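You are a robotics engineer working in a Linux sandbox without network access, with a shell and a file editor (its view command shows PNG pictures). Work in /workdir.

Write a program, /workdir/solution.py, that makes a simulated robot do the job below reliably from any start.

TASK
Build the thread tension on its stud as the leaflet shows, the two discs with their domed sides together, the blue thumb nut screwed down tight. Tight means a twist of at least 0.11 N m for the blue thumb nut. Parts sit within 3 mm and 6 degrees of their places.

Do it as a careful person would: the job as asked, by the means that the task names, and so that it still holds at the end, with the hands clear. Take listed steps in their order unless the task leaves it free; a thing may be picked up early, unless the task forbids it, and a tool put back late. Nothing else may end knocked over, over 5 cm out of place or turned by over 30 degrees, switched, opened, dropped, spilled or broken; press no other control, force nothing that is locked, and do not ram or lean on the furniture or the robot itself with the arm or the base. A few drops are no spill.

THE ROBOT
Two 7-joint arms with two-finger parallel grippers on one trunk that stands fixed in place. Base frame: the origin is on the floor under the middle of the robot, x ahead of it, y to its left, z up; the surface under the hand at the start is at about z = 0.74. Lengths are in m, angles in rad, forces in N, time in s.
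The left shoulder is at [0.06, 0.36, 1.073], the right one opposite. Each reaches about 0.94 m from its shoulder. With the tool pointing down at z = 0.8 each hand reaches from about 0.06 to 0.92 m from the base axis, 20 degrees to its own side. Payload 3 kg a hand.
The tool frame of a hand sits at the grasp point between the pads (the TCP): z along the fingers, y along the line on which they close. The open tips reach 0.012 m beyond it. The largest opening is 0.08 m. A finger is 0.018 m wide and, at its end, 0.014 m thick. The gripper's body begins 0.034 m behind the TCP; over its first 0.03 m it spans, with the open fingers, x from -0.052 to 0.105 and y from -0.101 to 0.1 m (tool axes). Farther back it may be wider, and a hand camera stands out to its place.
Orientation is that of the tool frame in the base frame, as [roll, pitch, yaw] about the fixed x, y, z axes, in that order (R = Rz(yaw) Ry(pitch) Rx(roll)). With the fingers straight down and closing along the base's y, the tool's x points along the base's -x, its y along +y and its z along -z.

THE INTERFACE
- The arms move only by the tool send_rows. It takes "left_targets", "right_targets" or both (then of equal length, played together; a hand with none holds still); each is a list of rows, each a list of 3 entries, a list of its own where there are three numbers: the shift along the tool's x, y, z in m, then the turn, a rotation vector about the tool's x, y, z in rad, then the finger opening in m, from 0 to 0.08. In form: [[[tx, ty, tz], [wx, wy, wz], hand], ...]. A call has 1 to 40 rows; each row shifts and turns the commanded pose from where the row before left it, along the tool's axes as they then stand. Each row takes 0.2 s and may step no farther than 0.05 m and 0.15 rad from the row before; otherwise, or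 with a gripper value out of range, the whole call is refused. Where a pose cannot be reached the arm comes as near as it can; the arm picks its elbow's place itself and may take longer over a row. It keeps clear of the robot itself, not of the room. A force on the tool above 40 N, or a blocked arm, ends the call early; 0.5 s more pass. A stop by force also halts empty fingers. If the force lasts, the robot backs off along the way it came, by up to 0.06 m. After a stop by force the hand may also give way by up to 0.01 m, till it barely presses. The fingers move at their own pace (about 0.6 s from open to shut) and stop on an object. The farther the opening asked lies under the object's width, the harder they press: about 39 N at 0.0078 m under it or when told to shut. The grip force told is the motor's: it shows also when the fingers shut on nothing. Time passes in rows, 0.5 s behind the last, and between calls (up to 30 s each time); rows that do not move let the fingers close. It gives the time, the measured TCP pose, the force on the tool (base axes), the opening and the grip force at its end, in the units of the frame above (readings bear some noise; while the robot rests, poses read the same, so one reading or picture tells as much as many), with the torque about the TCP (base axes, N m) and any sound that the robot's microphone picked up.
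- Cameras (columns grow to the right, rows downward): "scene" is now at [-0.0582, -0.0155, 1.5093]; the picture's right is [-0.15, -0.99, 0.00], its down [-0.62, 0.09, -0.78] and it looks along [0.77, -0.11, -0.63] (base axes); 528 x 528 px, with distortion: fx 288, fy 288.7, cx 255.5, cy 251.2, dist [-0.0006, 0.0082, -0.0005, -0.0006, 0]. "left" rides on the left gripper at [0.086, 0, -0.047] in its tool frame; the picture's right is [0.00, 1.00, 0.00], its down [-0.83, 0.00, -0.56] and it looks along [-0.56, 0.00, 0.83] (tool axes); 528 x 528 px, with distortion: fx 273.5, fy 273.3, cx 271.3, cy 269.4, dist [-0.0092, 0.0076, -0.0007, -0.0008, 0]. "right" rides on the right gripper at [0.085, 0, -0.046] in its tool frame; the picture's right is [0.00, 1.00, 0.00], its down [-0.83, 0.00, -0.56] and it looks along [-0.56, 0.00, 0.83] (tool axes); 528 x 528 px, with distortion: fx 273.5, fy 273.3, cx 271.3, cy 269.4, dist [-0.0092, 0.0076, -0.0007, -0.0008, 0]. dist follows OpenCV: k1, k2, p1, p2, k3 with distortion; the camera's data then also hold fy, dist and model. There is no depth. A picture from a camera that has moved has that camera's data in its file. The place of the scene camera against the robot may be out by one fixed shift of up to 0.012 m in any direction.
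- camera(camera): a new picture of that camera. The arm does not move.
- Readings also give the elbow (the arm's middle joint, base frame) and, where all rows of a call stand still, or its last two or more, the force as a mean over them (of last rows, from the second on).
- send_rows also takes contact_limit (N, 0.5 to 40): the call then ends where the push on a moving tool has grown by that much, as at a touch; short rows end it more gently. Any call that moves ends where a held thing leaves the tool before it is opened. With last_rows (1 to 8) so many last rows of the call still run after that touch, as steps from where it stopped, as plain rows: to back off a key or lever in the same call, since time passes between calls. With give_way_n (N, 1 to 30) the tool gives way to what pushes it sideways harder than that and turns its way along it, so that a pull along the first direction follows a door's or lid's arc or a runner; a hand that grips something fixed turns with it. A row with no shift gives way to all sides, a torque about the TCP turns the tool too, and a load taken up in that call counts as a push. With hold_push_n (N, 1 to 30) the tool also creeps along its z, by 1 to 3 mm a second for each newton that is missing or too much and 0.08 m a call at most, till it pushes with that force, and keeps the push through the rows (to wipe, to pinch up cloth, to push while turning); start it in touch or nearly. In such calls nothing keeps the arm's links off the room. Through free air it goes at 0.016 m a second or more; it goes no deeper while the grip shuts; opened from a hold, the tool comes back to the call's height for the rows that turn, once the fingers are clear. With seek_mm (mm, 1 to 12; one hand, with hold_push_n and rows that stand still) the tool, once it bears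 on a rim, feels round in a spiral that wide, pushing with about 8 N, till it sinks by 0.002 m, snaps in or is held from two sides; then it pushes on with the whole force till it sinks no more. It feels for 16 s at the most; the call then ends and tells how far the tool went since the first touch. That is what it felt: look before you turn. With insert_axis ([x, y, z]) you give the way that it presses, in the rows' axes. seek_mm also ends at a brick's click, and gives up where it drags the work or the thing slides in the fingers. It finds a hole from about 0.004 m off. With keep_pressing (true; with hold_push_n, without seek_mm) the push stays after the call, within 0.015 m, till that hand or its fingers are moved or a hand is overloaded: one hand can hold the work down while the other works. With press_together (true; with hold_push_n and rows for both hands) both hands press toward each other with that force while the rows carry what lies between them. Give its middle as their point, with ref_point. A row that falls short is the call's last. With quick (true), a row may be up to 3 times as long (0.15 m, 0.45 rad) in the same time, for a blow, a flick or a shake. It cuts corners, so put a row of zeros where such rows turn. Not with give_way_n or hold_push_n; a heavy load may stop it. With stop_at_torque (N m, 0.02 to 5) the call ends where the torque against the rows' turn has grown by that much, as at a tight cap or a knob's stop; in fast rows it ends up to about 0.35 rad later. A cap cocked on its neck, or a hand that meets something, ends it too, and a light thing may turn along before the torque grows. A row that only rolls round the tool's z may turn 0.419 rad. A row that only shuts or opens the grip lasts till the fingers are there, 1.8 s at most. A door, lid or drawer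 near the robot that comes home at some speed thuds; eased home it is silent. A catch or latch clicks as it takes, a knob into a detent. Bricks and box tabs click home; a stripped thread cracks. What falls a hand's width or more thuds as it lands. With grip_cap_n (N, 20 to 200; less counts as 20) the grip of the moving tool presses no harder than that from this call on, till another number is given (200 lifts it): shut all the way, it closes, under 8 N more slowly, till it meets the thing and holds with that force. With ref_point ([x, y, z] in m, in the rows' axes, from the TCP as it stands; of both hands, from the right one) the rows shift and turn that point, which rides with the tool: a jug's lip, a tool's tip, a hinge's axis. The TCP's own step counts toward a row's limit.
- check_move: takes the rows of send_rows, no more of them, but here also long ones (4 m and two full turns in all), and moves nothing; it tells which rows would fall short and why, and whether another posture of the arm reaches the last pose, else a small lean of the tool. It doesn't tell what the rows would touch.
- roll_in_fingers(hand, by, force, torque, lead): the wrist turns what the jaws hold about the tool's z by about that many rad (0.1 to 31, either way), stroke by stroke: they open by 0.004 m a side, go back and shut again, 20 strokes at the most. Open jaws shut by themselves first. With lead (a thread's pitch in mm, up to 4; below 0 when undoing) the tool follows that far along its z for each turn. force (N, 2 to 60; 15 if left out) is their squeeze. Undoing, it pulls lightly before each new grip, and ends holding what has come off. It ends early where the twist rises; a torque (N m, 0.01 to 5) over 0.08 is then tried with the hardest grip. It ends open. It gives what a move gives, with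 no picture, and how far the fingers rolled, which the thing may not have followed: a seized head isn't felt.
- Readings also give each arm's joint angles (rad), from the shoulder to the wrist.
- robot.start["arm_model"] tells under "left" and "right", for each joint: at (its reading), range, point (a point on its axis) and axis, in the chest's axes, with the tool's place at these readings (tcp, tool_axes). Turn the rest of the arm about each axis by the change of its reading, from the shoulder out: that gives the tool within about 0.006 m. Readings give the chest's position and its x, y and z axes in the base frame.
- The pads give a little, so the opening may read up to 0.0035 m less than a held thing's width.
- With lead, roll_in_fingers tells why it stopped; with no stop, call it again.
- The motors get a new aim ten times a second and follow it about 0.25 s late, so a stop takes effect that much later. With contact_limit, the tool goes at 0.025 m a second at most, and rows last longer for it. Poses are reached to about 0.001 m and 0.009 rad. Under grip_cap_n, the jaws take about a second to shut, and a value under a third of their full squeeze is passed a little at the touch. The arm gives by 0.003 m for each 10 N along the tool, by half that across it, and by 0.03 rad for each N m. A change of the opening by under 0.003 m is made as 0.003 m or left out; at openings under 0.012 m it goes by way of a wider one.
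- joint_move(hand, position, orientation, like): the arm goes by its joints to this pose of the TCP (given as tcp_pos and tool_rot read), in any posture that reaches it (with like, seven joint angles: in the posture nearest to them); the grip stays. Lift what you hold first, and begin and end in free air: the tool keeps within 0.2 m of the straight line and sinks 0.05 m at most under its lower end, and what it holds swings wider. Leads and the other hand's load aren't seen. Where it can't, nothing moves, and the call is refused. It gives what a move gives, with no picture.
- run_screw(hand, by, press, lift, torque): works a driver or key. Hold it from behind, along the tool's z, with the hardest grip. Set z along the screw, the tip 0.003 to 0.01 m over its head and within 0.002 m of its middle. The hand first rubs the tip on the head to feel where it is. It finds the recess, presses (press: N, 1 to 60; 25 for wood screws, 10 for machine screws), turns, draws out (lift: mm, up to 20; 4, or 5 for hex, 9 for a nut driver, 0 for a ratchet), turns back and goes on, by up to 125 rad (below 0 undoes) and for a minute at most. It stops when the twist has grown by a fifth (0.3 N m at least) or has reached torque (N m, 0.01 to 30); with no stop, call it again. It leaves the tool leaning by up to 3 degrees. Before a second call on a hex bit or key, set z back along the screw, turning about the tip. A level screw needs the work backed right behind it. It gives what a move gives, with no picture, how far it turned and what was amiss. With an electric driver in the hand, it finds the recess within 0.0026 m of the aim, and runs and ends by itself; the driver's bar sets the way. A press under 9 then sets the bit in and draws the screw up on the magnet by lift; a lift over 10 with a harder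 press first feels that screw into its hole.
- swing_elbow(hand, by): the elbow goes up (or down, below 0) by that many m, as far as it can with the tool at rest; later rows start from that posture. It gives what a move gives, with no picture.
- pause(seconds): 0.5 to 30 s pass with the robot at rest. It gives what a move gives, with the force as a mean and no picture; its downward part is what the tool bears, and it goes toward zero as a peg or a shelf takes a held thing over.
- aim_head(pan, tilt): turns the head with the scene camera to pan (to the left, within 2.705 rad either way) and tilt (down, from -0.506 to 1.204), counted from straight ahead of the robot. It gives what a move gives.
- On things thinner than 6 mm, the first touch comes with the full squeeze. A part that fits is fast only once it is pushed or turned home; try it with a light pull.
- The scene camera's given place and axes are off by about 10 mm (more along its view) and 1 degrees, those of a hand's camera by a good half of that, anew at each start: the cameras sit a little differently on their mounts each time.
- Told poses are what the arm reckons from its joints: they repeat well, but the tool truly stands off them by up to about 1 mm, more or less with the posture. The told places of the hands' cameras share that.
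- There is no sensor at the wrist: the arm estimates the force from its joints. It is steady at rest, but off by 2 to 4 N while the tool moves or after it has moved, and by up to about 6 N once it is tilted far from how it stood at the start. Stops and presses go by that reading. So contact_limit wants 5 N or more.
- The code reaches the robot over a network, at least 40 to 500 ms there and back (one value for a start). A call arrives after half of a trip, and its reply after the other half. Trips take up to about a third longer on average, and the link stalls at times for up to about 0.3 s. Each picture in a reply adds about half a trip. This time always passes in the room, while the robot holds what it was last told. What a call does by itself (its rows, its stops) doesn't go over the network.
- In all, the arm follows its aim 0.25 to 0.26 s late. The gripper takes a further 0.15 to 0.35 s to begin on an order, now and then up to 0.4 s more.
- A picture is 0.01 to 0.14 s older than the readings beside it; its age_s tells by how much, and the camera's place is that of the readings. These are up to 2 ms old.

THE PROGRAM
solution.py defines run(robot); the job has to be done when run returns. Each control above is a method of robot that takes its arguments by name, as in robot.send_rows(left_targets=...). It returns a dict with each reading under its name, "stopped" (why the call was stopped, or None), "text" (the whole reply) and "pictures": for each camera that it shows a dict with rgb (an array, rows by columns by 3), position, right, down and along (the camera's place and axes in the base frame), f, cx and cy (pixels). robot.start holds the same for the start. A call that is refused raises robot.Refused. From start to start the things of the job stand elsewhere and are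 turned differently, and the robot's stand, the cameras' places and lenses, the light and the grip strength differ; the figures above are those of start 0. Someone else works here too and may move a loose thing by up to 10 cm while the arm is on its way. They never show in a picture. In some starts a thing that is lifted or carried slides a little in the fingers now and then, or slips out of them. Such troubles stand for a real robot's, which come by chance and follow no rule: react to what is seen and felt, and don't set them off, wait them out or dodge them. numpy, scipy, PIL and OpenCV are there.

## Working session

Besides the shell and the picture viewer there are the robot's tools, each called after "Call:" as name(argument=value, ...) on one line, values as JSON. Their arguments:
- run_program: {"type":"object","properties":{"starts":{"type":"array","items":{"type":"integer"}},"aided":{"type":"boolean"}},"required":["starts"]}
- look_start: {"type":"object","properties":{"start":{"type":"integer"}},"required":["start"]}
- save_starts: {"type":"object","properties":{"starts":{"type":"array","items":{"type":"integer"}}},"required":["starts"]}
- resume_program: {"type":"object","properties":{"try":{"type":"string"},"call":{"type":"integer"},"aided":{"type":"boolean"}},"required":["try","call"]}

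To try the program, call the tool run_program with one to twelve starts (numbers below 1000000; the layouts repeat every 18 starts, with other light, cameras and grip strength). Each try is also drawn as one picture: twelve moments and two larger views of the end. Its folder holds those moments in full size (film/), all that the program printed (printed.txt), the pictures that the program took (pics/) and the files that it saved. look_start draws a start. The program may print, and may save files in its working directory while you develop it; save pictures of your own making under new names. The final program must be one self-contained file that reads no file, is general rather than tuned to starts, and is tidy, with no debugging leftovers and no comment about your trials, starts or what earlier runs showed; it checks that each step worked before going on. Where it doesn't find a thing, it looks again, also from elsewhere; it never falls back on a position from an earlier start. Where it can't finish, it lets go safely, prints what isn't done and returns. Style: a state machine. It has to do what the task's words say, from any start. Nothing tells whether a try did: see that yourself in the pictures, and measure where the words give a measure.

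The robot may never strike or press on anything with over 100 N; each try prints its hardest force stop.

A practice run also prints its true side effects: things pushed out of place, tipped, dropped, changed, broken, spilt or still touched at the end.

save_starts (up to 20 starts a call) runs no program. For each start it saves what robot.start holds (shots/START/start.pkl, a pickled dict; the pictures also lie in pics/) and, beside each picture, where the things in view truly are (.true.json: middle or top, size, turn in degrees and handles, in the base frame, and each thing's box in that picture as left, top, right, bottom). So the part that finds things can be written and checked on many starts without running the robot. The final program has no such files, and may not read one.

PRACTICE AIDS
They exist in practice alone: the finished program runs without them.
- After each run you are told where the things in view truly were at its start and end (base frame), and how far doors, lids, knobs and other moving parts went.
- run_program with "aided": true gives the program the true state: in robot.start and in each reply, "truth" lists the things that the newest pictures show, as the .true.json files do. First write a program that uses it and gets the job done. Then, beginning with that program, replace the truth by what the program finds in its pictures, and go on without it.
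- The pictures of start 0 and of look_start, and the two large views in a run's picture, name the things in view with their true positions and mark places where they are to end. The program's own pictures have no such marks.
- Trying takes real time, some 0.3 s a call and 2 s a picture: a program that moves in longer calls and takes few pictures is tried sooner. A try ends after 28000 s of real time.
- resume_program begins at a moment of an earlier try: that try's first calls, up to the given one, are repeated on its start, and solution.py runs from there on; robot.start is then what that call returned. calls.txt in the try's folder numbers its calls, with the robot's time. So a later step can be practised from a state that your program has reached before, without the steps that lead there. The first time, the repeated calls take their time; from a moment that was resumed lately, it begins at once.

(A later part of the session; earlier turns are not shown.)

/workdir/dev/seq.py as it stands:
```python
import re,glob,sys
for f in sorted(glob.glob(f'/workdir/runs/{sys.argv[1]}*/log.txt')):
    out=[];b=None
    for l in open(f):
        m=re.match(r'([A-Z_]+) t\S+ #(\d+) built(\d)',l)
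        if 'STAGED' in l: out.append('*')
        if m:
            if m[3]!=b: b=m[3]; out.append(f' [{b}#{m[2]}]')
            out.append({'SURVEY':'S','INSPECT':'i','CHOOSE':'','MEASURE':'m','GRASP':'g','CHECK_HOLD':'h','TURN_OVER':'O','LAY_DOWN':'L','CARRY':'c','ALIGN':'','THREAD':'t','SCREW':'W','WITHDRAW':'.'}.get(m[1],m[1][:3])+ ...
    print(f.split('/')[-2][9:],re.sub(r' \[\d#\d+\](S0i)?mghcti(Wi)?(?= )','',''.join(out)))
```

Call:
run_program(starts=[92,93,94,95,96,97,98,99], aided=true)

```text
start 92: the program ran to its end; ended at 1027 s after 553 calls; force stops 0; side effects: none; picture: runs/032_start92/film.png
truly, at the start (base frame, m): red felt washer middle [0.639, -0.244, 0.764], turned -82.0 degrees; tension disc middle [0.634, 0.211, 0.764], turned -82.0 degrees; tension disc middle [0.648, -0.309, 0.764], turned -82.0 degrees; brass release washer middle [0.652, 0.08, 0.764], turned -82.0 degrees; cone spring middle [0.625, 0.276, 0.771], turned -82.0 degrees; black stop washer middle [0.629, -0.178, 0.764], turned -82.0 degrees; blue thumb nut middle [0.643, 0.146, 0.768], turned -82.0 degrees; short peg board middle [0.639, -0.244, 0.753], turned -82.0 degrees; long peg board middle [0.639, 0.178, 0.753], turned -82.0 degrees; leaflet middle [0.881, -0.137, 0.873], turned -77.0 degrees
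truly, at the end (base frame, m): tension disc middle [0.668, -0.026, 0.784], turned -29.0 degrees; tension disc middle [0.668, -0.026, 0.789], turned -101.0 degrees; brass release washer middle [0.668, -0.026, 0.793], turned -138.0 degrees; cone spring middle [0.656, 0.161, 0.761], turned 83.0 degrees; black stop washer middle [0.669, -0.026, 0.797], turned -77.0 degrees; blue thumb nut middle [0.644, 0.145, 0.768], turned -82.0 degrees; short peg board middle [0.638, -0.244, 0.753], turned -82.0 degrees
The red felt washer has left the fingers; looking for it.
The tension disc, dome up has left the fingers; looking for it.
The tension disc, dome down has left the fingers; looking for it.
The brass release washer has left the fingers; looking for it.
The cone spring has left the fingers; looking for it.
The cone spring has left the fingers; looking for it.
Cannot get the cone spring into its place.
Not done: cone spring; black stop washer; blue thumb nut built 4 SURV13 MEAS43 GRAS15 LAY_2 TURN0 THRE13 SCRE0

start 93: the program ran to its end; ended at 984 s after 466 calls; force stops 0; side effects: none; picture: runs/032_start93/film.png
truly, at the start (base frame, m): red felt washer middle [0.558, -0.084, 0.764], turned -66.0 degrees; tension disc middle [0.543, 0.254, 0.764], turned -109.0 degrees; tension disc middle [0.584, -0.144, 0.764], turned -66.0 degrees; brass release washer middle [0.499, 0.13, 0.764], turned -109.0 degrees; cone spring middle [0.564, 0.317, 0.771], turned -109.0 degrees; black stop washer middle [0.531, -0.024, 0.764], turned -66.0 degrees; blue thumb nut middle [0.521, 0.192, 0.768], turned -109.0 degrees; long peg board middle [0.532, 0.223, 0.753], turned -109.0 degrees; short peg board middle [0.558, -0.084, 0.753], turned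 -66.0 degrees; leaflet middle [0.865, 0.039, 0.873], turned -84.0 degrees
truly, at the end (base frame, m): tension disc middle [0.654, 0.085, 0.784], turned -57.0 degrees; tension disc middle [0.654, 0.085, 0.789], turned 49.0 degrees; brass release washer middle [0.654, 0.085, 0.793], turned 71.0 degrees; cone spring middle [0.654, 0.085, 0.804], turned -11.0 degrees; black stop washer middle [0.654, 0.085, 0.814], turned -91.0 degrees; blue thumb nut middle [0.654, 0.085, 0.822], turned -7.0 degrees; long peg board middle [0.531, 0.223, 0.753], turned -109.0 degrees
The red felt washer has left the fingers; looking for it.
The tension disc, dome up has left the fingers; looking for it.
The tension disc, dome down has left the fingers; looking for it.
The brass release washer has left the fingers; looking for it.
The cone spring has left the fingers; looking for it.
The cone spring has left the fingers; looking for it.
The black stop washer has left the fingers; looking for it.
The blue thumb nut has left the fingers; looking for it.
The twist on the blue thumb nut has reached 0.2 N m. built 7 SURV9 MEAS19 GRAS17 LAY_2 TURN2 THRE7 SCRE1

start 94: the program ran to its end; ended at 767 s after 367 calls; force stops 0; side effects: none; picture: runs/032_start94/film.png
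truly, at the start (base frame, m): red felt washer middle [0.603, -0.196, 0.764], turned -90.0 degrees; tension disc middle [0.66, 0.201, 0.764], turned -122.0 degrees; tension disc middle [0.603, -0.262, 0.764], turned -90.0 degrees; brass release washer middle [0.59, 0.09, 0.764], turned -122.0 degrees; cone spring middle [0.696, 0.257, 0.771], turned -122.0 degrees; black stop washer middle [0.602, -0.13, 0.764], turned -90.0 degrees; blue thumb nut middle [0.625, 0.146, 0.768], turned -122.0 degrees; short peg board middle [0.603, -0.196, 0.753], turned -90.0 degrees; long peg board middle [0.643, 0.173, 0.753], turned -122.0 degrees; leaflet middle [0.886, -0.177, 0.873], turned -94.0 degrees
truly, at the end (base frame, m): red felt washer middle [0.702, -0.081, 0.78], turned -82.0 degrees; tension disc middle [0.702, -0.081, 0.784], turned -93.0 degrees; tension disc middle [0.702, -0.082, 0.789], turned -105.0 degrees; brass release washer middle [0.702, -0.082, 0.793], turned -41.0 degrees; cone spring middle [0.702, -0.083, 0.804], turned -145.0 degrees; black stop washer middle [0.702, -0.082, 0.814], turned -77.0 degrees; blue thumb nut middle [0.702, -0.082, 0.822], turned -97.0 degrees; short peg board middle [0.601, -0.196, 0.753], turned -89.0 degrees
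The red felt washer has left the fingers; looking for it.
The tension disc, dome up has left the fingers; looking for it.
The tension disc, dome down has left the fingers; looking for it.
The brass release washer has left the fingers; looking for it.
The cone spring has left the fingers; looking for it.
The cone spring has left the fingers; looking for it.
The black stop washer has left the fingers; looking for it.
The blue thumb nut has left the fingers; looking for it.
The twist on the blue thumb nut has reached 0.2 N m. built 7 SURV9 MEAS15 GRAS13 LAY_0 TURN0 THRE5 SCRE1

start 95: the program ran to its end; ended at 714 s after 369 calls; force stops 0; side effects: tension disc a on the floor; picture: runs/032_start95/film.png
truly, at the start (base frame, m): red felt washer middle [0.564, -0.343, 0.764], turned -126.0 degrees; tension disc middle [0.591, 0.046, 0.764], turned -79.0 degrees; tension disc middle [0.525, -0.396, 0.764], turned -126.0 degrees; brass release washer middle [0.617, -0.084, 0.764], turned -79.0 degrees; cone spring middle [0.579, 0.111, 0.771], turned -79.0 degrees; black stop washer middle [0.603, -0.29, 0.764], turned -126.0 degrees; blue thumb nut middle [0.604, -0.019, 0.768], turned -79.0 degrees; short peg board middle [0.564, -0.343, 0.753], turned -126.0 degrees; long peg board middle [0.598, 0.013, 0.753], turned -79.0 degrees
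truly, at the end (base frame, m): red felt washer middle [0.646, -0.189, 0.78], turned -147.0 degrees; tension disc middle [0.646, -0.188, 0.784], turned -137.0 degrees; brass release washer middle [0.613, -0.078, 0.762], turned -90.0 degrees; cone spring middle [0.579, 0.109, 0.771], turned -79.0 degrees; black stop washer middle [0.603, -0.292, 0.764], turned -126.0 degrees; blue thumb nut middle [0.604, -0.02, 0.768], turned -79.0 degrees; short peg board middle [0.564, -0.345, 0.753], turned -126.0 degrees
The red felt washer has left the fingers; looking for it.
The tension disc, dome up has left the fingers; looking for it.
The tension disc, dome up has left the fingers; looking for it.
Cannot find the tension disc, dome down.
Not done: tension disc, dome down; brass release washer; cone spring; black stop washer; blue thumb nut built 2 SURV16 MEAS31 GRAS7 LAY_2 TURN2 THRE2 SCRE0

start 96: the program ran to its end; ended at 1191 s after 543 calls; force stops 0; side effects: none; picture: runs/032_start96/film.png
truly, at the start (base frame, m): red felt washer middle [0.702, -0.215, 0.764], turned -60.0 degrees; tension disc middle [0.645, 0.311, 0.764], turned -80.0 degrees; tension disc middle [0.735, -0.272, 0.764], turned -60.0 degrees; brass release washer middle [0.669, 0.181, 0.764], turned -80.0 degrees; cone spring middle [0.633, 0.376, 0.771], turned -80.0 degrees; black stop washer middle [0.669, -0.159, 0.764], turned -60.0 degrees; blue thumb nut middle [0.657, 0.246, 0.768], turned -80.0 degrees; long peg board middle [0.651, 0.279, 0.753], turned -80.0 degrees; short peg board middle [0.702, -0.215, 0.753], turned -60.0 degrees
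truly, at the end (base frame, m): red felt washer middle [0.693, 0.022, 0.78], turned -76.0 degrees; tension disc middle [0.693, 0.022, 0.784], turned -76.0 degrees; tension disc middle [0.692, 0.022, 0.789], turned 129.0 degrees; brass release washer middle [0.692, 0.022, 0.793], turned 3.0 degrees; cone spring middle [0.692, 0.022, 0.804], turned -94.0 degrees; blue thumb nut middle [0.692, 0.022, 0.822], turned -43.0 degrees; long peg board middle [0.651, 0.278, 0.753], turned -79.0 degrees
The red felt washer has left the fingers; looking for it.
The tension disc, dome up has left the fingers; looking for it.
The tension disc, dome down has left the fingers; looking for it.
The tension disc, dome down has left the fingers; looking for it.
The tension disc, dome down has left the fingers; looking for it.
The tension disc, dome down has left the fingers; looking for it.
The brass release washer has left the fingers; looking for it.
The cone spring has left the fingers; looking for it.
The black stop washer has left the fingers; looking for it.
The blue thumb nut has left the fingers; looking for it.
The twist on the blue thumb nut has reached 0.2 N m. built 7 SURV11 MEAS22 GRAS20 LAY_6 TURN5 THRE7 SCRE1

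start 97: the program ran to its end; ended at 1054 s after 506 calls; force stops 1, the hardest at 60 N; side effects: none; picture: runs/032_start97/film.png
truly, at the start (base frame, m): red felt washer middle [0.775, -0.127, 0.764], turned -92.0 degrees; tension disc middle [0.688, 0.252, 0.764], turned -114.0 degrees; tension disc middle [0.773, -0.193, 0.764], turned -92.0 degrees; brass release washer middle [0.635, 0.131, 0.764], turned -114.0 degrees; cone spring middle [0.714, 0.312, 0.771], turned -114.0 degrees; black stop washer middle [0.778, -0.062, 0.764], turned -92.0 degrees; blue thumb nut middle [0.661, 0.191, 0.768], turned -114.0 degrees; short peg board middle [0.775, -0.127, 0.753], turned -92.0 degrees; long peg board middle [0.675, 0.221, 0.753], turned -114.0 degrees
truly, at the end (base frame, m): blue thumb nut middle [0.652, 0.339, 0.746], turned -168.0 degrees
The red felt washer has left the fingers; looking for it.
The tension disc, dome up has left the fingers; looking for it.
The tension disc, dome down has left the fingers; looking for it.
The brass release washer has left the fingers; looking for it.
The brass release washer has not come up with the hand.
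The cone spring has left the fingers; looking for it.
The cone spring has left the fingers; looking for it.
The cone spring has left the fingers; looking for it.
Cannot get the cone spring into its place.
Not done: cone spring; black stop washer; blue thumb nut built 4 SURV11 MEAS41 GRAS23 LAY_8 TURN0 THRE6 SCRE0

start 98: the program ran to its end; ended at 531 s after 258 calls; force stops 0; side effects: none; picture: runs/032_start98/film.png
truly, at the start (base frame, m): red felt washer middle [0.71, -0.009, 0.764], turned -60.0 degrees; tension disc middle [0.636, 0.397, 0.764], turned -55.0 degrees; tension disc middle [0.743, -0.066, 0.764], turned -60.0 degrees; brass release washer middle [0.711, 0.289, 0.764], turned -55.0 degrees; cone spring middle [0.599, 0.452, 0.771], turned -55.0 degrees; black stop washer middle [0.677, 0.048, 0.764], turned -60.0 degrees; blue thumb nut middle [0.674, 0.343, 0.768], turned -55.0 degrees; long peg board middle [0.655, 0.37, 0.753], turned -55.0 degrees
truly, at the end (base frame, m): red felt washer middle [0.75, 0.158, 0.78], turned -20.0 degrees; tension disc middle [0.75, 0.159, 0.784], turned -12.0 degrees; tension disc middle [0.749, 0.159, 0.825], turned -48.0 degrees; cone spring middle [0.599, 0.452, 0.771], turned -55.0 degrees; black stop washer middle [0.677, 0.048, 0.764], turned -60.0 degrees; blue thumb nut middle [0.674, 0.343, 0.768], turned -55.0 degrees; long peg board middle [0.655, 0.37, 0.753], turned -55.0 degrees
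The red felt washer has left the fingers; looking for it.
The tension disc, dome up has left the fingers; looking for it.
The tension disc, dome down has left the fingers; looking for it.
Cannot get the tension disc, dome down into its place.
Not done: tension disc, dome down; brass release washer; cone spring; black stop washer; blue thumb nut built 2 SURV6 MEAS35 GRAS5 LAY_1 TURN0 THRE1 SCRE0

start 99: the program ran to its end; ended at 838 s after 407 calls; force stops 0; side effects: none; picture: runs/032_start99/film.png
truly, at the start (base frame, m): red felt washer middle [0.695, -0.13, 0.764], turned -99.0 degrees; tension disc middle [0.652, 0.22, 0.764], turned -100.0 degrees; tension disc middle [0.684, -0.195, 0.764], turned -99.0 degrees; brass release washer middle [0.628, 0.09, 0.764], turned -100.0 degrees; cone spring middle [0.664, 0.285, 0.771], turned -100.0 degrees; black stop washer middle [0.705, -0.065, 0.764], turned -99.0 degrees; blue thumb nut middle [0.64, 0.155, 0.768], turned -100.0 degrees; long peg board middle [0.646, 0.187, 0.753], turned -100.0 degrees; short peg board middle [0.695, -0.13, 0.753], turned -99.0 degrees; leaflet middle [0.898, 0.181, 0.873], turned -77.0 degrees
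truly, at the end (base frame, m): tension disc middle [0.726, 0.085, 0.784], turned -97.0 degrees; tension disc middle [0.726, 0.084, 0.789], turned -109.0 degrees; brass release washer middle [0.726, 0.085, 0.793], turned -11.0 degrees; cone spring middle [0.694, 0.131, 0.749], turned -26.0 degrees; black stop washer middle [0.705, -0.065, 0.764], turned -99.0 degrees; blue thumb nut middle [0.64, 0.155, 0.768], turned -100.0 degrees
The red felt washer has left the fingers; looking for it.
The tension disc, dome up has left the fingers; looking for it.
The tension disc, dome down has left the fingers; looking for it.
The brass release washer has left the fingers; looking for it.
The cone spring has left the fingers; looking for it.
The cone spring has left the fingers; looking for it.
Cannot get the cone spring into its place.
Not done: cone spring; black stop washer; blue thumb nut built 4 SURV10 MEAS40 GRAS11 LAY_2 TURN0 THRE4 SCRE0
```

```bash
cd /workdir; python3 dev/seq.py 032
```

```text
92  [0#0]S0imghc*S25imgmghctti [1#74]mmghc*S94immgmghcti [2#136]mghc*S152imghcti [3#179]mghc*S194imghctti [4#239]mghc*S254imghL275mghc*S292imghL311mghctttttttiS390immS407immmmmmmmmmS460imS473immmmmmmmmmS525imS539imm.
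93  [0#0]S0imghc*S24imghcti [1#51]mmghc*S70immghcti [2#107]mghc*S122imghO142L157mghcti [3#184]mghc*S199imghcti [4#232]mghc*S246imghc*S269imghcti [5#298]mghc*S312imghcti [6#343]mghc*S357imghO377L392mghctiWi [7#465].
94  [0#0]S0imghc*S24i [1#33]mmghc*S52immghcti [2#89]mghc*S104imghcti [3#136]mghc*S151imghcti [4#183]mghc*S198imghc*S222imghcti [5#253]mghc*S267i [6#276]mghc*S291imghctiWi [7#366].
95  [0#0]S0imghc*S24imghcti [1#58]mmghc*S76immgmghO108L123S124immS141immS158imS171imghO190L205mghcti [2#228]mS232immmS253immS270immmS291immS308immS325imS338imS351immS368.
96  [0#0]S0imghc*S25imgmmghcti [1#66]mghc*S82immghctti [2#129]mghc*S145imghO164L174S175imghO195L205S206imghO226L236S237imghO257L272mghcti [3#297]mghc*S312imghcti [4#340]mghc*S354i [5#363]mghc*S379imghcti [6#411]mghc*S427imghL446mghO460L475mghctiWi [7#542].
97  [0#0]S0imghc*S25imghL45mghcti [1#67]mghc*S81immghcti [2#114]mghc*S130i [3#139]mghc*S153imghmghcti [4#190]mghc*S204imgmghc*S236imgmgmghL273mghL286mghcS301immghL325mghL339mghL352mghL365mS372immmghL401mghctttiS434immmmmmmS473immmmmm.
98  [0#0]S0imghc*S24i [1#33]mghc*S48immghcti [2#88]mghL100mghc*S118immmmmmmmmmS167immmmmmmmmmS216immmmmmmmm.
99  [0#0]S0imghL20mghc*S38imghctti [1#76]mmghc*S96immghcti [2#130]mghL142mghc*S161i [3#170]mghc*S185imghcti [4#216]mghc*S230immghc*S257immmmmS288immmmmmmRECimmS337immS355immmmmmmmmmREC.
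```

```bash
cd /workdir; ls; ls dev; wc -l dev/p?_*.py; cat dev/build.sh; cat dev/hook_drop.py
```

```text
dev
pics
runs
shots
solution.py
start0
anom.py
build.sh
cal0.py
cal1.py
cal2.py
cam.py
cases.py
data.py
drops.py
e1.py
e10.py
e11.py
e12.py
e2.py
e3.py
e4.py
e5.py
e6.py
e7.py
e8.py
e9.py
ed.py
ends.py
fit.py
fix0.npy
hook_block.py
hook_drop.py
hook_resume.py
lib.py
mk.sh
mont.py
old015
ov.py
p1_geometry.py
p2_finding.py
p3_arm.py
p4_room.py
p5_job.py
prog.py
prog_018.py
prog_019.py
prog_024.py
prog_026.py
prog_031.py
prog_032.py
rv.py
seq.py
show.py
st.py
t_base.py
t_body.py
t_cal.py
t_clear.py
t_disc0.py
t_disc1.py
t_disc2.py
t_disc3.py
t_gp.py
t_h.py
t_hand.py
t_hand2.py
t_insp.py
t_leaf.py
t_loc.py
t_ly.py
t_m.py
t_map.py
t_map2.py
t_meas.py
t_moves.py
t_plan.py
t_s2.py
t_s3.py
t_sg.py
t_side.py
t_sight.py
t_sit.py
t_slide.py
t_sp.py
t_spring.py
t_w.py
t_z.py
t_z2.py
tail_dev.py
try_ortho.py
x0.npy
  405 dev/p1_geometry.py
  287 dev/p2_finding.py
  107 dev/p3_arm.py
  234 dev/p4_room.py
  439 dev/p5_job.py
 1472 total
#!/bin/bash
# build.sh [hookfile [prefix-line]]
cd /workdir/dev; ./mk.sh
python3 - "$@" <<'P'
import sys
t=open('tail_dev.py').read()
if len(sys.argv)>1: t=t.replace('#HOOK',(sys.argv[2]+'\n' if len(sys.argv)>2 else '')+open(sys.argv[1]).read())
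open('../solution.py','w').write(open('prog.py').read()+t)
P
cd ..; python3 -c "import solution"
import random as _rnd
_travel = Job.travel
def travel(s, arm, stance):
    done = _L.setdefault('dropped', [])
    if _L['state'] != 'CARRY' or done.count(s.built) >= _DROPS[s.built]: return _travel(s, arm, stance)
    done.append(s.built); _rnd.seed(int(s.room.base[0] * 1e6) + len(done))
    way = s.room.route(arm.stance, stance, arm.width, 0.02)
    k = _rnd.randrange(max(0, len(way) - 14), len(way))
    arm.send([row for step in way[:k] for row in arm.rows_to(step[:3], hand_axes(*step[3:]))] + arm.row_to_open(s.open_width)[:0]
             + [row for step in list(way[k:k + 3]) + [way[k:k + 3][-1]] * 3 for row in arm.rows_to(step[:3], hand_axes(*step[3:]))])
    arm.move(arm.place + UP * 0.02); arm.grip(0); print('    STAGED', _mm(arm.stance))
    return False
Job.travel = travel
```

```bash
cd /workdir/dev; cat p5_job.py
```

```text
# ---------------------------------------------------------------- the job

VANTAGES = ((0.55, 0.21, 1.08, 0, 0), (0.46, 0.34, 1.06, 0, 0), (0.64, 0.16, 1.05, 0, 0), (0.42, 0.16, 1.0, 0, 0))
PARKED = (0.38, 0.48, 1.0, 0, 0)
BEFORE_MEETING = (0.46, 0.2, 0.98, -np.pi / 4, 0)
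GRIP_N = 30
HOVER = 0.005                   # from the stud's tip up to the part while it is aligned
NUDGES = 0.001 * np.array([(0.2, 0), (0.8, 0), (-0.4, 0), (0.5, 0.6), (0.5, -0.6), (1.4, 0), (-1, 0), (0, 1), (0, -1)])
TIGHT = 0.2                     # N m; the task asks for 0.11 at least
MOST_SURVEYS, MOST_ATTEMPTS = 8, 30     # for one part


class State(Enum):
    SURVEY = auto()
    INSPECT = auto()
    CHOOSE = auto()
    MEASURE = auto()
    GRASP = auto()
    RAKE = auto()
    CHECK_HOLD = auto()
    TURN_OVER = auto()
    LAY_DOWN = auto()
    CARRY = auto()
    ALIGN = auto()
    THREAD = auto()
    SCREW = auto()
    RECOVER = auto()
    WITHDRAW = auto()
    DONE = auto()


class Job:
    """The state machine. Each state is the method of its name, and returns the next one."""

    def __init__(self, robot):
        self.robot = robot
        self.arms = [Arm(robot, side) for side in ("left", "right")]
        self.arm = self.arms[0]     # the one at work
        self.room = None
        self.built = 0              # how many parts of the leaflet's order are in place
        self.survey_views = []
        self.emptied = []           # places in those pictures that parts have since been taken from
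        self.target = None          # where the wanted part is thought to lie; once it is measured, its pose
        self.held = None            # its pose in tool axes while it is in the hand
        self.held_squarely = False
        self.tip = None             # of the stud, as the hand over it has measured it
        self.looks = self.misses = 0
        self.tight = False
        self.begin_part()

    def begin_part(self):
        self.leads = []             # places where it may lie, each with a score
        self.looked_at = []
        self.shunned = []           # stances in which a grasp has failed
        self.stud_views = []
        self.surveys = self.attempts = 0
        self.carried = False        # to the stud, so that it may be on it
        self.survey_is_old = False  # the part has been moved since

    def run(self):
        state = State.SURVEY
        while state is not State.DONE:
            try:
                state = getattr(self, state.name.lower())()
            except (Blocked, self.robot.Refused) as trouble:
                print("A move has failed:", trouble)
                state = {State.RECOVER: State.WITHDRAW, State.WITHDRAW: State.DONE}.get(state, State.RECOVER)

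    # ---- helpers

    @property
    def part(self):
        return LEAFLET_ORDER[self.built]

    @property
    def other_arm(self):
        return self.arms[self.arm is self.arms[0]]

    @property
    def open_width(self):
        return 2 * self.part.radius + 0.011

    @property
    def release_z(self):
        """How low the part's underside is taken on the stud; the gripper's body keeps the hand from going lower."""
        return max(TIP_Z - 0.025, self.room.stack_top + (0.002 if self.part is NUT else 0.005))

    def holding(self):
        return abs(self.arm.width - 2 * self.part.radius + 0.0015) < (0.006 if self.part is SPRING else 0.003)

    def on_peg(self, pose):
        return pose[5] ** 2 > 0.95 and abs(pose[2] - self.part.height / 2 - PEG_Z) < 0.004

    def travel(self, arm, stance):
        stride = 0.035 if self.held is None else 0.02
        way = self.room.route(arm.stance, stance, max(arm.width, arm.opening), stride) if self.room else [stance]
        arm.send([row for step in way for row in arm.rows_to(step[:3], hand_axes(*step[3:]))])
        if arm.off_from(stance[:3], hand_axes(*stance[3:])) > 0.025 and (self.held is None or self.holding()):
            raise Blocked(f"the {arm.side} hand has stopped short")

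    def descend(self, stance):
        """Comes down to a stance along the fingers, as far as nothing is in the way; gives the way back."""
        tool_z = hand_axes(*stance[3:])[:, 2]
        way_back = tool_z / tool_z[2] * max(0.025, CARRY_Z - stance[2])
        self.travel(self.arm, stance + np.r_[way_back, 0, 0])
        self.arm.feel(stance[:3], touch=6)
        return way_back

    def park(self, arm):
        if np.linalg.norm(arm.stance - arm.on_own_side(PARKED)) > 0.05:
            self.travel(arm, arm.on_own_side(PARKED))

    def reaches_stud(self, arm):
        strains = {each: each.strain(np.r_[self.room.base[:2], TIP_Z, 0, 0]) for each in self.arms}
        return strains[arm] <= max(-0.004, min(strains.values()))

    def take_arm_for(self, place):
        """Sets the arm to work that reaches both this place and the stud, or else the one nearer to the place."""
        def rank(arm):
            here, there = (arm.strain(np.r_[where, 0, 0]) for where in (place, at_height(self.room.base, TIP_Z)))
            return max(here, there) - 0.03 * (arm is self.arm) if here < 0 and self.reaches_stud(arm) else 1 + here
        self.arm = min(self.arms, key=rank)
        self.park(self.other_arm)

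    def look_at(self, place, earlier=()):
        self.travel(self.arm, stance_to_look(self.room, self.arm, place[:3], earlier))
        return self.arm.look()

    def note_sightings(self, views):
        found = [sighting for view in views for sighting in sightings(view, self.part, self.room.base)]
        self.leads += found
        return [place for place, _ in found]

    def out_of_attempts(self):
        self.attempts += 1
        if self.attempts > MOST_ATTEMPTS:
            print(f"Cannot get the {self.part.name} into its place.")
        return self.attempts > MOST_ATTEMPTS

    def let_go(self):
        self.arm.grip(self.open_width)
        self.held = None

    def after_loss(self):
        print(f"The {self.part.name} has left the fingers; looking for it.")
        self.let_go()
        self.stud_views = []
        return State.SURVEY

    # ---- states

    def survey(self):
        """Both hands look over the table, each time from somewhere else."""
        if self.surveys == MOST_SURVEYS:
            print(f"Cannot find the {self.part.name if self.room else 'stud'}.")
            return State.WITHDRAW
        vantage, self.surveys = VANTAGES[self.surveys % len(VANTAGES)], self.surveys + 1
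        self.survey_views, self.leads, self.looked_at, self.emptied = [], [], [], []
        self.survey_is_old = False
        for arm in (self.arm, self.other_arm):
            self.travel(arm, arm.on_own_side(vantage))
            arm.grip(0.08)
            view = arm.look()
            if arm.fix_support < 0.6:
                arm.fix, arm.fix_support = calibrate_on_pads(view)
                view.fix = arm.fix
            self.survey_views.append(view)
        if self.room is None:
            base, sureness = surest(map(find_base, self.survey_views))
            if sureness < 0.5:
                return State.SURVEY
            self.room = Room(base)
        self.room.learn_ground(self.survey_views)
        self.room.learn_tall_things(self.survey_views)
        self.note_sightings(self.survey_views)
        self.take_arm_for(at_height(self.room.base, TIP_Z))
        return State.INSPECT

    def inspect(self):
        """Looks at the stud from close by: does the part sit on it where the leaflet shows it, or lie near it?"""
        part, room = self.part, self.room
        view = self.look_at(at_height(room.base, room.stack_top), self.stud_views)
        top = room.stack_top + part.height
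        stack = rings(((DOME_UP.radius, PLATE_Z), (DOME_UP.radius, min(top, PLATE_Z + 0.017)), (NUT.radius, top)))
        hidden = view.hand_mask | view.covered_by([stack + at_height(room.base, 0)], 3)
        base, _, sureness = find_stud(view, room.base, min(top, TIP_Z - 0.002), hidden)
        if sureness > 0.6:
            room.base = np.r_[base[:2], PLATE_Z, base[3]]
        seat = room.stack_top + base[2] - PLATE_Z
        seated = self.carried and sits_at(view, part, part.lying(base, seat))
        if part is NUT and self.carried and not (seated and self.tight):
            if seated or any(sits_at(view, NUT, NUT.lying(base, seat + rise)) for rise in (0.003, 0.006, 0.009)):
                return State.SCREW
        if not seated:
            if self.attempts or self.surveys > 1:
                self.stud_views.append(view)
                self.note_sightings([view])
                self.leads += [(place, 0.8 * score) for place, score in sightings_by_shape(view, part, room.base)]
            return State.CHOOSE
        print(f"The {part.name} is in place.")
        self.built, room.stack_top = self.built + 1, top
        if part is NUT:
            return State.WITHDRAW
        self.begin_part()
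        self.note_sightings(self.survey_views)
        return State.CHOOSE

    def choose(self):
        """Takes the likeliest place of the wanted part that has not been looked at yet."""
        leads = [(place, score) for place, score in self.leads if self.room.to_tall[map_cell(place)] > -0.02
                 and all(apart(place, other) > 0.02 for other in self.looked_at + self.emptied)]
        if not leads or self.survey_is_old:
            return State.SURVEY
        self.target, self.shunned = surest(leads)[0], []
        return State.MEASURE

    def measure(self):
        """Looks at that place from two sides, and measures how the part lies there."""
        if self.out_of_attempts():
            return State.WITHDRAW
        part, lead = self.part, self.target[:3]
        self.looked_at.append(lead)
        self.take_arm_for(lead)
        self.arm.opening = self.open_width
        views = [self.look_at(lead)]
        near = [place for place in self.note_sightings(views) if apart(place, lead) < 0.035]
        place = min(near, key=lambda place: apart(place, lead), default=lead)
        views.append(self.look_at(place, views))
        self.note_sightings(views[1:])
        pose, sureness = measure(views, part, place)
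        other_disc = part.colour == "steel" and pose[5] < 0 and self.on_peg(pose) and self.surveys < 3
        if sureness * self.room.could_hold_loose(part, pose) < part.sure or other_disc:
            return State.CHOOSE
        self.room.learn_ground(views, without=part.placed(rings(part.profile, 12), pose))
        self.emptied.append(lead)
        self.target = pose
        lies_flat = part.height < 0.005 and abs(pose[5]) > 0.9 and pose[2] < BOARD_Z
        return State.RAKE if lies_flat and len(self.shunned) > 1 else State.GRASP

    def grasp(self):
        """Sets the open fingers round the part, looks once more, shuts them and lifts."""
        part, arm, pose = self.part, self.arm, self.target
        stance = stance_to_grasp(self.room, arm, part, pose, self.shunned)
        way_back = self.descend(stance)
        if np.linalg.norm(arm.place - stance[:3]) < 0.0026:
            seen, sureness = locate(arm.look(), part, pose, 0.004)
            if sureness > 0.55 and part is not SPRING:      # the spring is measured better from above
                pose, stance = seen, stance + np.r_[seen[:2] - pose[:2], 0, 0, 0]
            if apart(stance, arm.place) > 0.0007:
                arm.feel(at_height(stance, arm.place[2]))
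            arm.grip(0, grip_cap_n=GRIP_N)
        if not self.holding():
            self.shunned.append(stance)
            self.let_go()
            arm.move(arm.place + way_back, stride=0.01)
            return State.MEASURE

        self.held = np.r_[(pose[:3] - arm.place) @ arm.axes, pose[3:] @ arm.axes]
        self.held_squarely = abs(pose[5]) > np.cos(0.4 if part is SPRING else 0.1)
        self.surveys, self.survey_is_old = 0, True
        self.emptied.append(pose)
        if self.on_peg(pose):
            self.room.learn_peg(pose)
            way_back = UP * way_back[2]
        arm.move(arm.place + way_back, stride=0.008)
        return State.CHECK_HOLD

    def rake(self):
        """Draws a flat part out of a spot that is too tight for open fingers, with the shut ones on top of it."""
        arm, place = self.arm, self.target[:3]
        arm.grip(0)
        stance, way = stance_to_rake(self.room, arm, place), self.room.way_into_open(place)
        way_back = self.descend(stance)
        if arm.place[2] < stance[2] + 0.007:
            arm.send(arm.rows_to(arm.place) * 3 + arm.rows_to(arm.place + way, stride=0.003),
                     hold_push_n=5, insert_axis=(-arm.axes[2]).tolist(), contact_limit=20)
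        arm.move(arm.place + way_back, stride=0.01)
        self.target, self.shunned = place + 0.7 * way, []
        return State.MEASURE

    def check_hold(self):
        """Looks at what is in the fingers, and decides whether it can go on the stud as it is held."""
        part, arm = self.part, self.arm
        if not self.holding():
            print(f"The {part.name} has not come up with the hand.")
            self.shunned.append(arm.stance)
            self.let_go()
            return State.MEASURE
        if abs(self.held[4]) > 0.7:     # held by its ends
            return State.LAY_DOWN
        view = arm.look()
        self.held, sureness = find_in_hand(view, part, self.held * [1, 0, 1, 1, 0, 1])
        self.held_squarely &= sureness > 0.17
        if shows_other_side([view], part, view.pose_from_tool(self.held), 0.0011):
            self.held, self.held_squarely = flipped(self.held), False
        upright, upside_down = self.held[5] < 0, self.held[5] > np.cos(0.1)
        if self.held_squarely and upside_down:
            return State.TURN_OVER
        return State.CARRY if self.held_squarely and upright and self.reaches_stud(arm) else State.LAY_DOWN

    def turn_over(self):
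        """Passes a part that is upside down to the other hand, face to face, which turns it over."""
        giver, taker = self.arm, self.other_arm
        meeting = np.multiply(BEFORE_MEETING[:3], [1, 0, 1])
        girth = self.part.on_axis(self.held, self.part.girth)
        for arm in (giver, taker):
            self.travel(arm, arm.on_own_side(BEFORE_MEETING))
        taker.grip(self.open_width)
        for arm, point in ((giver, girth), (taker, [0, 0, 0.05])):
            axes = turn("x", -arm.outward * np.pi / 2) @ hand_axes(BEFORE_MEETING[3])
            if self.holding():
                arm.send(arm.rows_to(arm.place, axes) + arm.rows_to(meeting - axes @ point, stride=0.02))
        if self.holding() and taker.feel(meeting - taker.axes[:, 2] * HOLD):
            taker.grip(0, grip_cap_n=GRIP_N)
            if abs(taker.width - giver.width) < 0.004:
                giver.grip(self.open_width)
                self.arm, self.held = taker, np.r_[0, 0, HOLD + self.part.girth - self.part.height / 2, -UP]
            else:
                taker.grip(self.open_width)
        for arm in (self.other_arm, self.arm):
            stance = arm.on_own_side(BEFORE_MEETING)
            arm.move(arm.place - arm.axes[:, 2] * 0.03, stride=0.008)
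            arm.move(stance[:3], stride=0.02)
            arm.move(stance[:3], hand_axes(*stance[3:]))
        self.park(self.other_arm)
        return State.LAY_DOWN

    def lay_down(self):
        """Stands the held part on the bare table, as level as the hand can, where either hand can take it afresh."""
        part, arm = self.part, self.arm
        axis = self.held[3:] if self.held[5] < 0.65 else -self.held[3:]
        pitch = np.clip(pitch_to_level(axis), PITCHES[0], PITCHES[-1])
        fingers_and_part = np.vstack([FINGER_POINTS, part.placed(rings(part.profile), self.held)])
        lowest = (fingers_and_part @ hand_axes(0, pitch)[2]).min()
        spot = self.room.free_spot(self.arms)
        stance = stance_to_place(self.room, arm, np.zeros(3), spot + UP * (0.0005 - lowest), pitch)
        if self.holding():
            self.travel(arm, np.r_[stance[:2], CARRY_Z, stance[3:]])
        if not self.holding():
            return self.after_loss()
        arm.feel(at_height(arm.place, stance[2]), touch=6)
        self.let_go()
        self.target, self.shunned = part.lying(arm.place, TABLE_Z), []
        return State.MEASURE

    def carry(self):
        """Takes the held part over the stud, level."""
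        underside = self.part.on_axis(self.held, 0)
        pitch = pitch_to_level(self.held[3:])
        stance = stance_to_place(self.room, self.arm, underside, at_height(self.room.base, self.release_z), pitch)
        self.travel(self.arm, stance + np.r_[UP * (TIP_Z + 0.012 - self.release_z), 0, 0])
        self.looks = self.misses = 0
        self.carried = True
        return State.ALIGN

    def align(self):
        """Measures the part's hole and the stud's tip in one picture, and brings the one over the other."""
        part, arm, room = self.part, self.arm, self.room
        if not self.holding():
            return self.after_loss()
        view = arm.look()
        self.looks += 1
        self.held, _ = find_in_hand(view, part, self.held)
        pose, pitch = view.pose_from_tool(self.held), pitch_to_level(self.held[3:])
        if abs(pitch - arm.stance[4]) > 0.3 or apart(pose, room.base) > 0.015:
            return State.LAY_DOWN
        hidden = view.hand_mask | view.covered_by([part.placed(rings(part.profile), pose)], 3)
        _, self.tip, _ = find_stud(view, room.base, room.stack_top, hidden)
        aim = self.tip + hand_axes(arm.stance[3]) @ np.r_[NUDGES[self.misses] * (3 if part is SPRING else 1), -HOVER]
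        miss = aim - part.on_axis(pose, 0)
        leaning = abs(pitch - arm.stance[4]) > 0.05
        if np.linalg.norm(miss[:2]) < 0.0004 and abs(miss[2]) < 0.002 and not leaning or self.looks > 4:
            return State.THREAD
        axes = hand_axes(arm.stance[3], pitch if leaning else arm.stance[4])
        arm.feel(aim - axes @ part.on_axis(self.held, 0), axes)
        return State.ALIGN

    def thread(self):
        """Lowers the part onto the stud and lets it slide home; where it meets the tip, backs off for a new try."""
        part, arm = self.part, self.arm
        below_tcp = arm.axes[2] @ part.on_axis(self.held, 0)
        arm.feel(at_height(arm.place, self.release_z - below_tcp))
        depth = self.tip[2] - arm.place[2] - below_tcp
        if self.holding() and depth < (0.0024 if part is NUT else part.height + 0.002):
            arm.move(arm.place + UP * (depth + HOVER))
            self.looks, self.misses = 0, self.misses + 1
            return State.ALIGN if self.misses < len(NUDGES) else State.LAY_DOWN
        self.let_go()
        self.stud_views = []
        return State.INSPECT

    def screw(self):
        """Turns the nut down, in strokes that keep the hand clear of the leaflet, till it is tight twice running."""
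        if self.out_of_attempts():
            return State.WITHDRAW
        arm, room = self.arm, self.room
        place = at_height(room.base, room.stack_top + NUT.girth + 0.009)
        first, last = stroke_at(room, place)
        arm.opening = self.open_width
        self.travel(arm, np.r_[place[:2], LOOK_Z, first, 0])
        if not arm.feel(place):
            return State.INSPECT
        turned, tight_strokes = 0.0, 0
        while tight_strokes < 2 and turned < 9 * 2 * np.pi:
            arm.send(arm.row_to_open(self.open_width) + arm.rows_to(place, hand_axes(first), swing=0.4), grip_cap_n=200)
            tight_strokes = tight_strokes + 1 if arm.roll(first - last, TIGHT) else 0
            turned += first - last
        self.tight, self.stud_views = tight_strokes == 2, []
        if self.tight:
            print(f"The twist on the {NUT.name} has reached {TIGHT} N m.")
        return State.INSPECT

    def recover(self):
        """After a move has failed, takes both arms back and into their first posture."""
        for arm in (self.arm, self.other_arm):
            arm.take_told_pose()
            with suppress(Blocked):
                self.park(arm)
            if arm.place[2] > LOOK_Z + 0.05:
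                arm.unwind()
        if self.out_of_attempts():
            return State.WITHDRAW
        return State.LAY_DOWN if self.held is not None else State.INSPECT if self.room else State.SURVEY

    def withdraw(self):
        """Takes both hands clear and tells what is left undone."""
        if self.built < len(LEAFLET_ORDER):
            print("Not done:", "; ".join(part.name for part in LEAFLET_ORDER[self.built:]))
        if self.held is not None:
            self.lay_down()
        self.park(self.arm)
        self.park(self.other_arm)
        return State.DONE


def run(robot):
    Job(robot).run()
```

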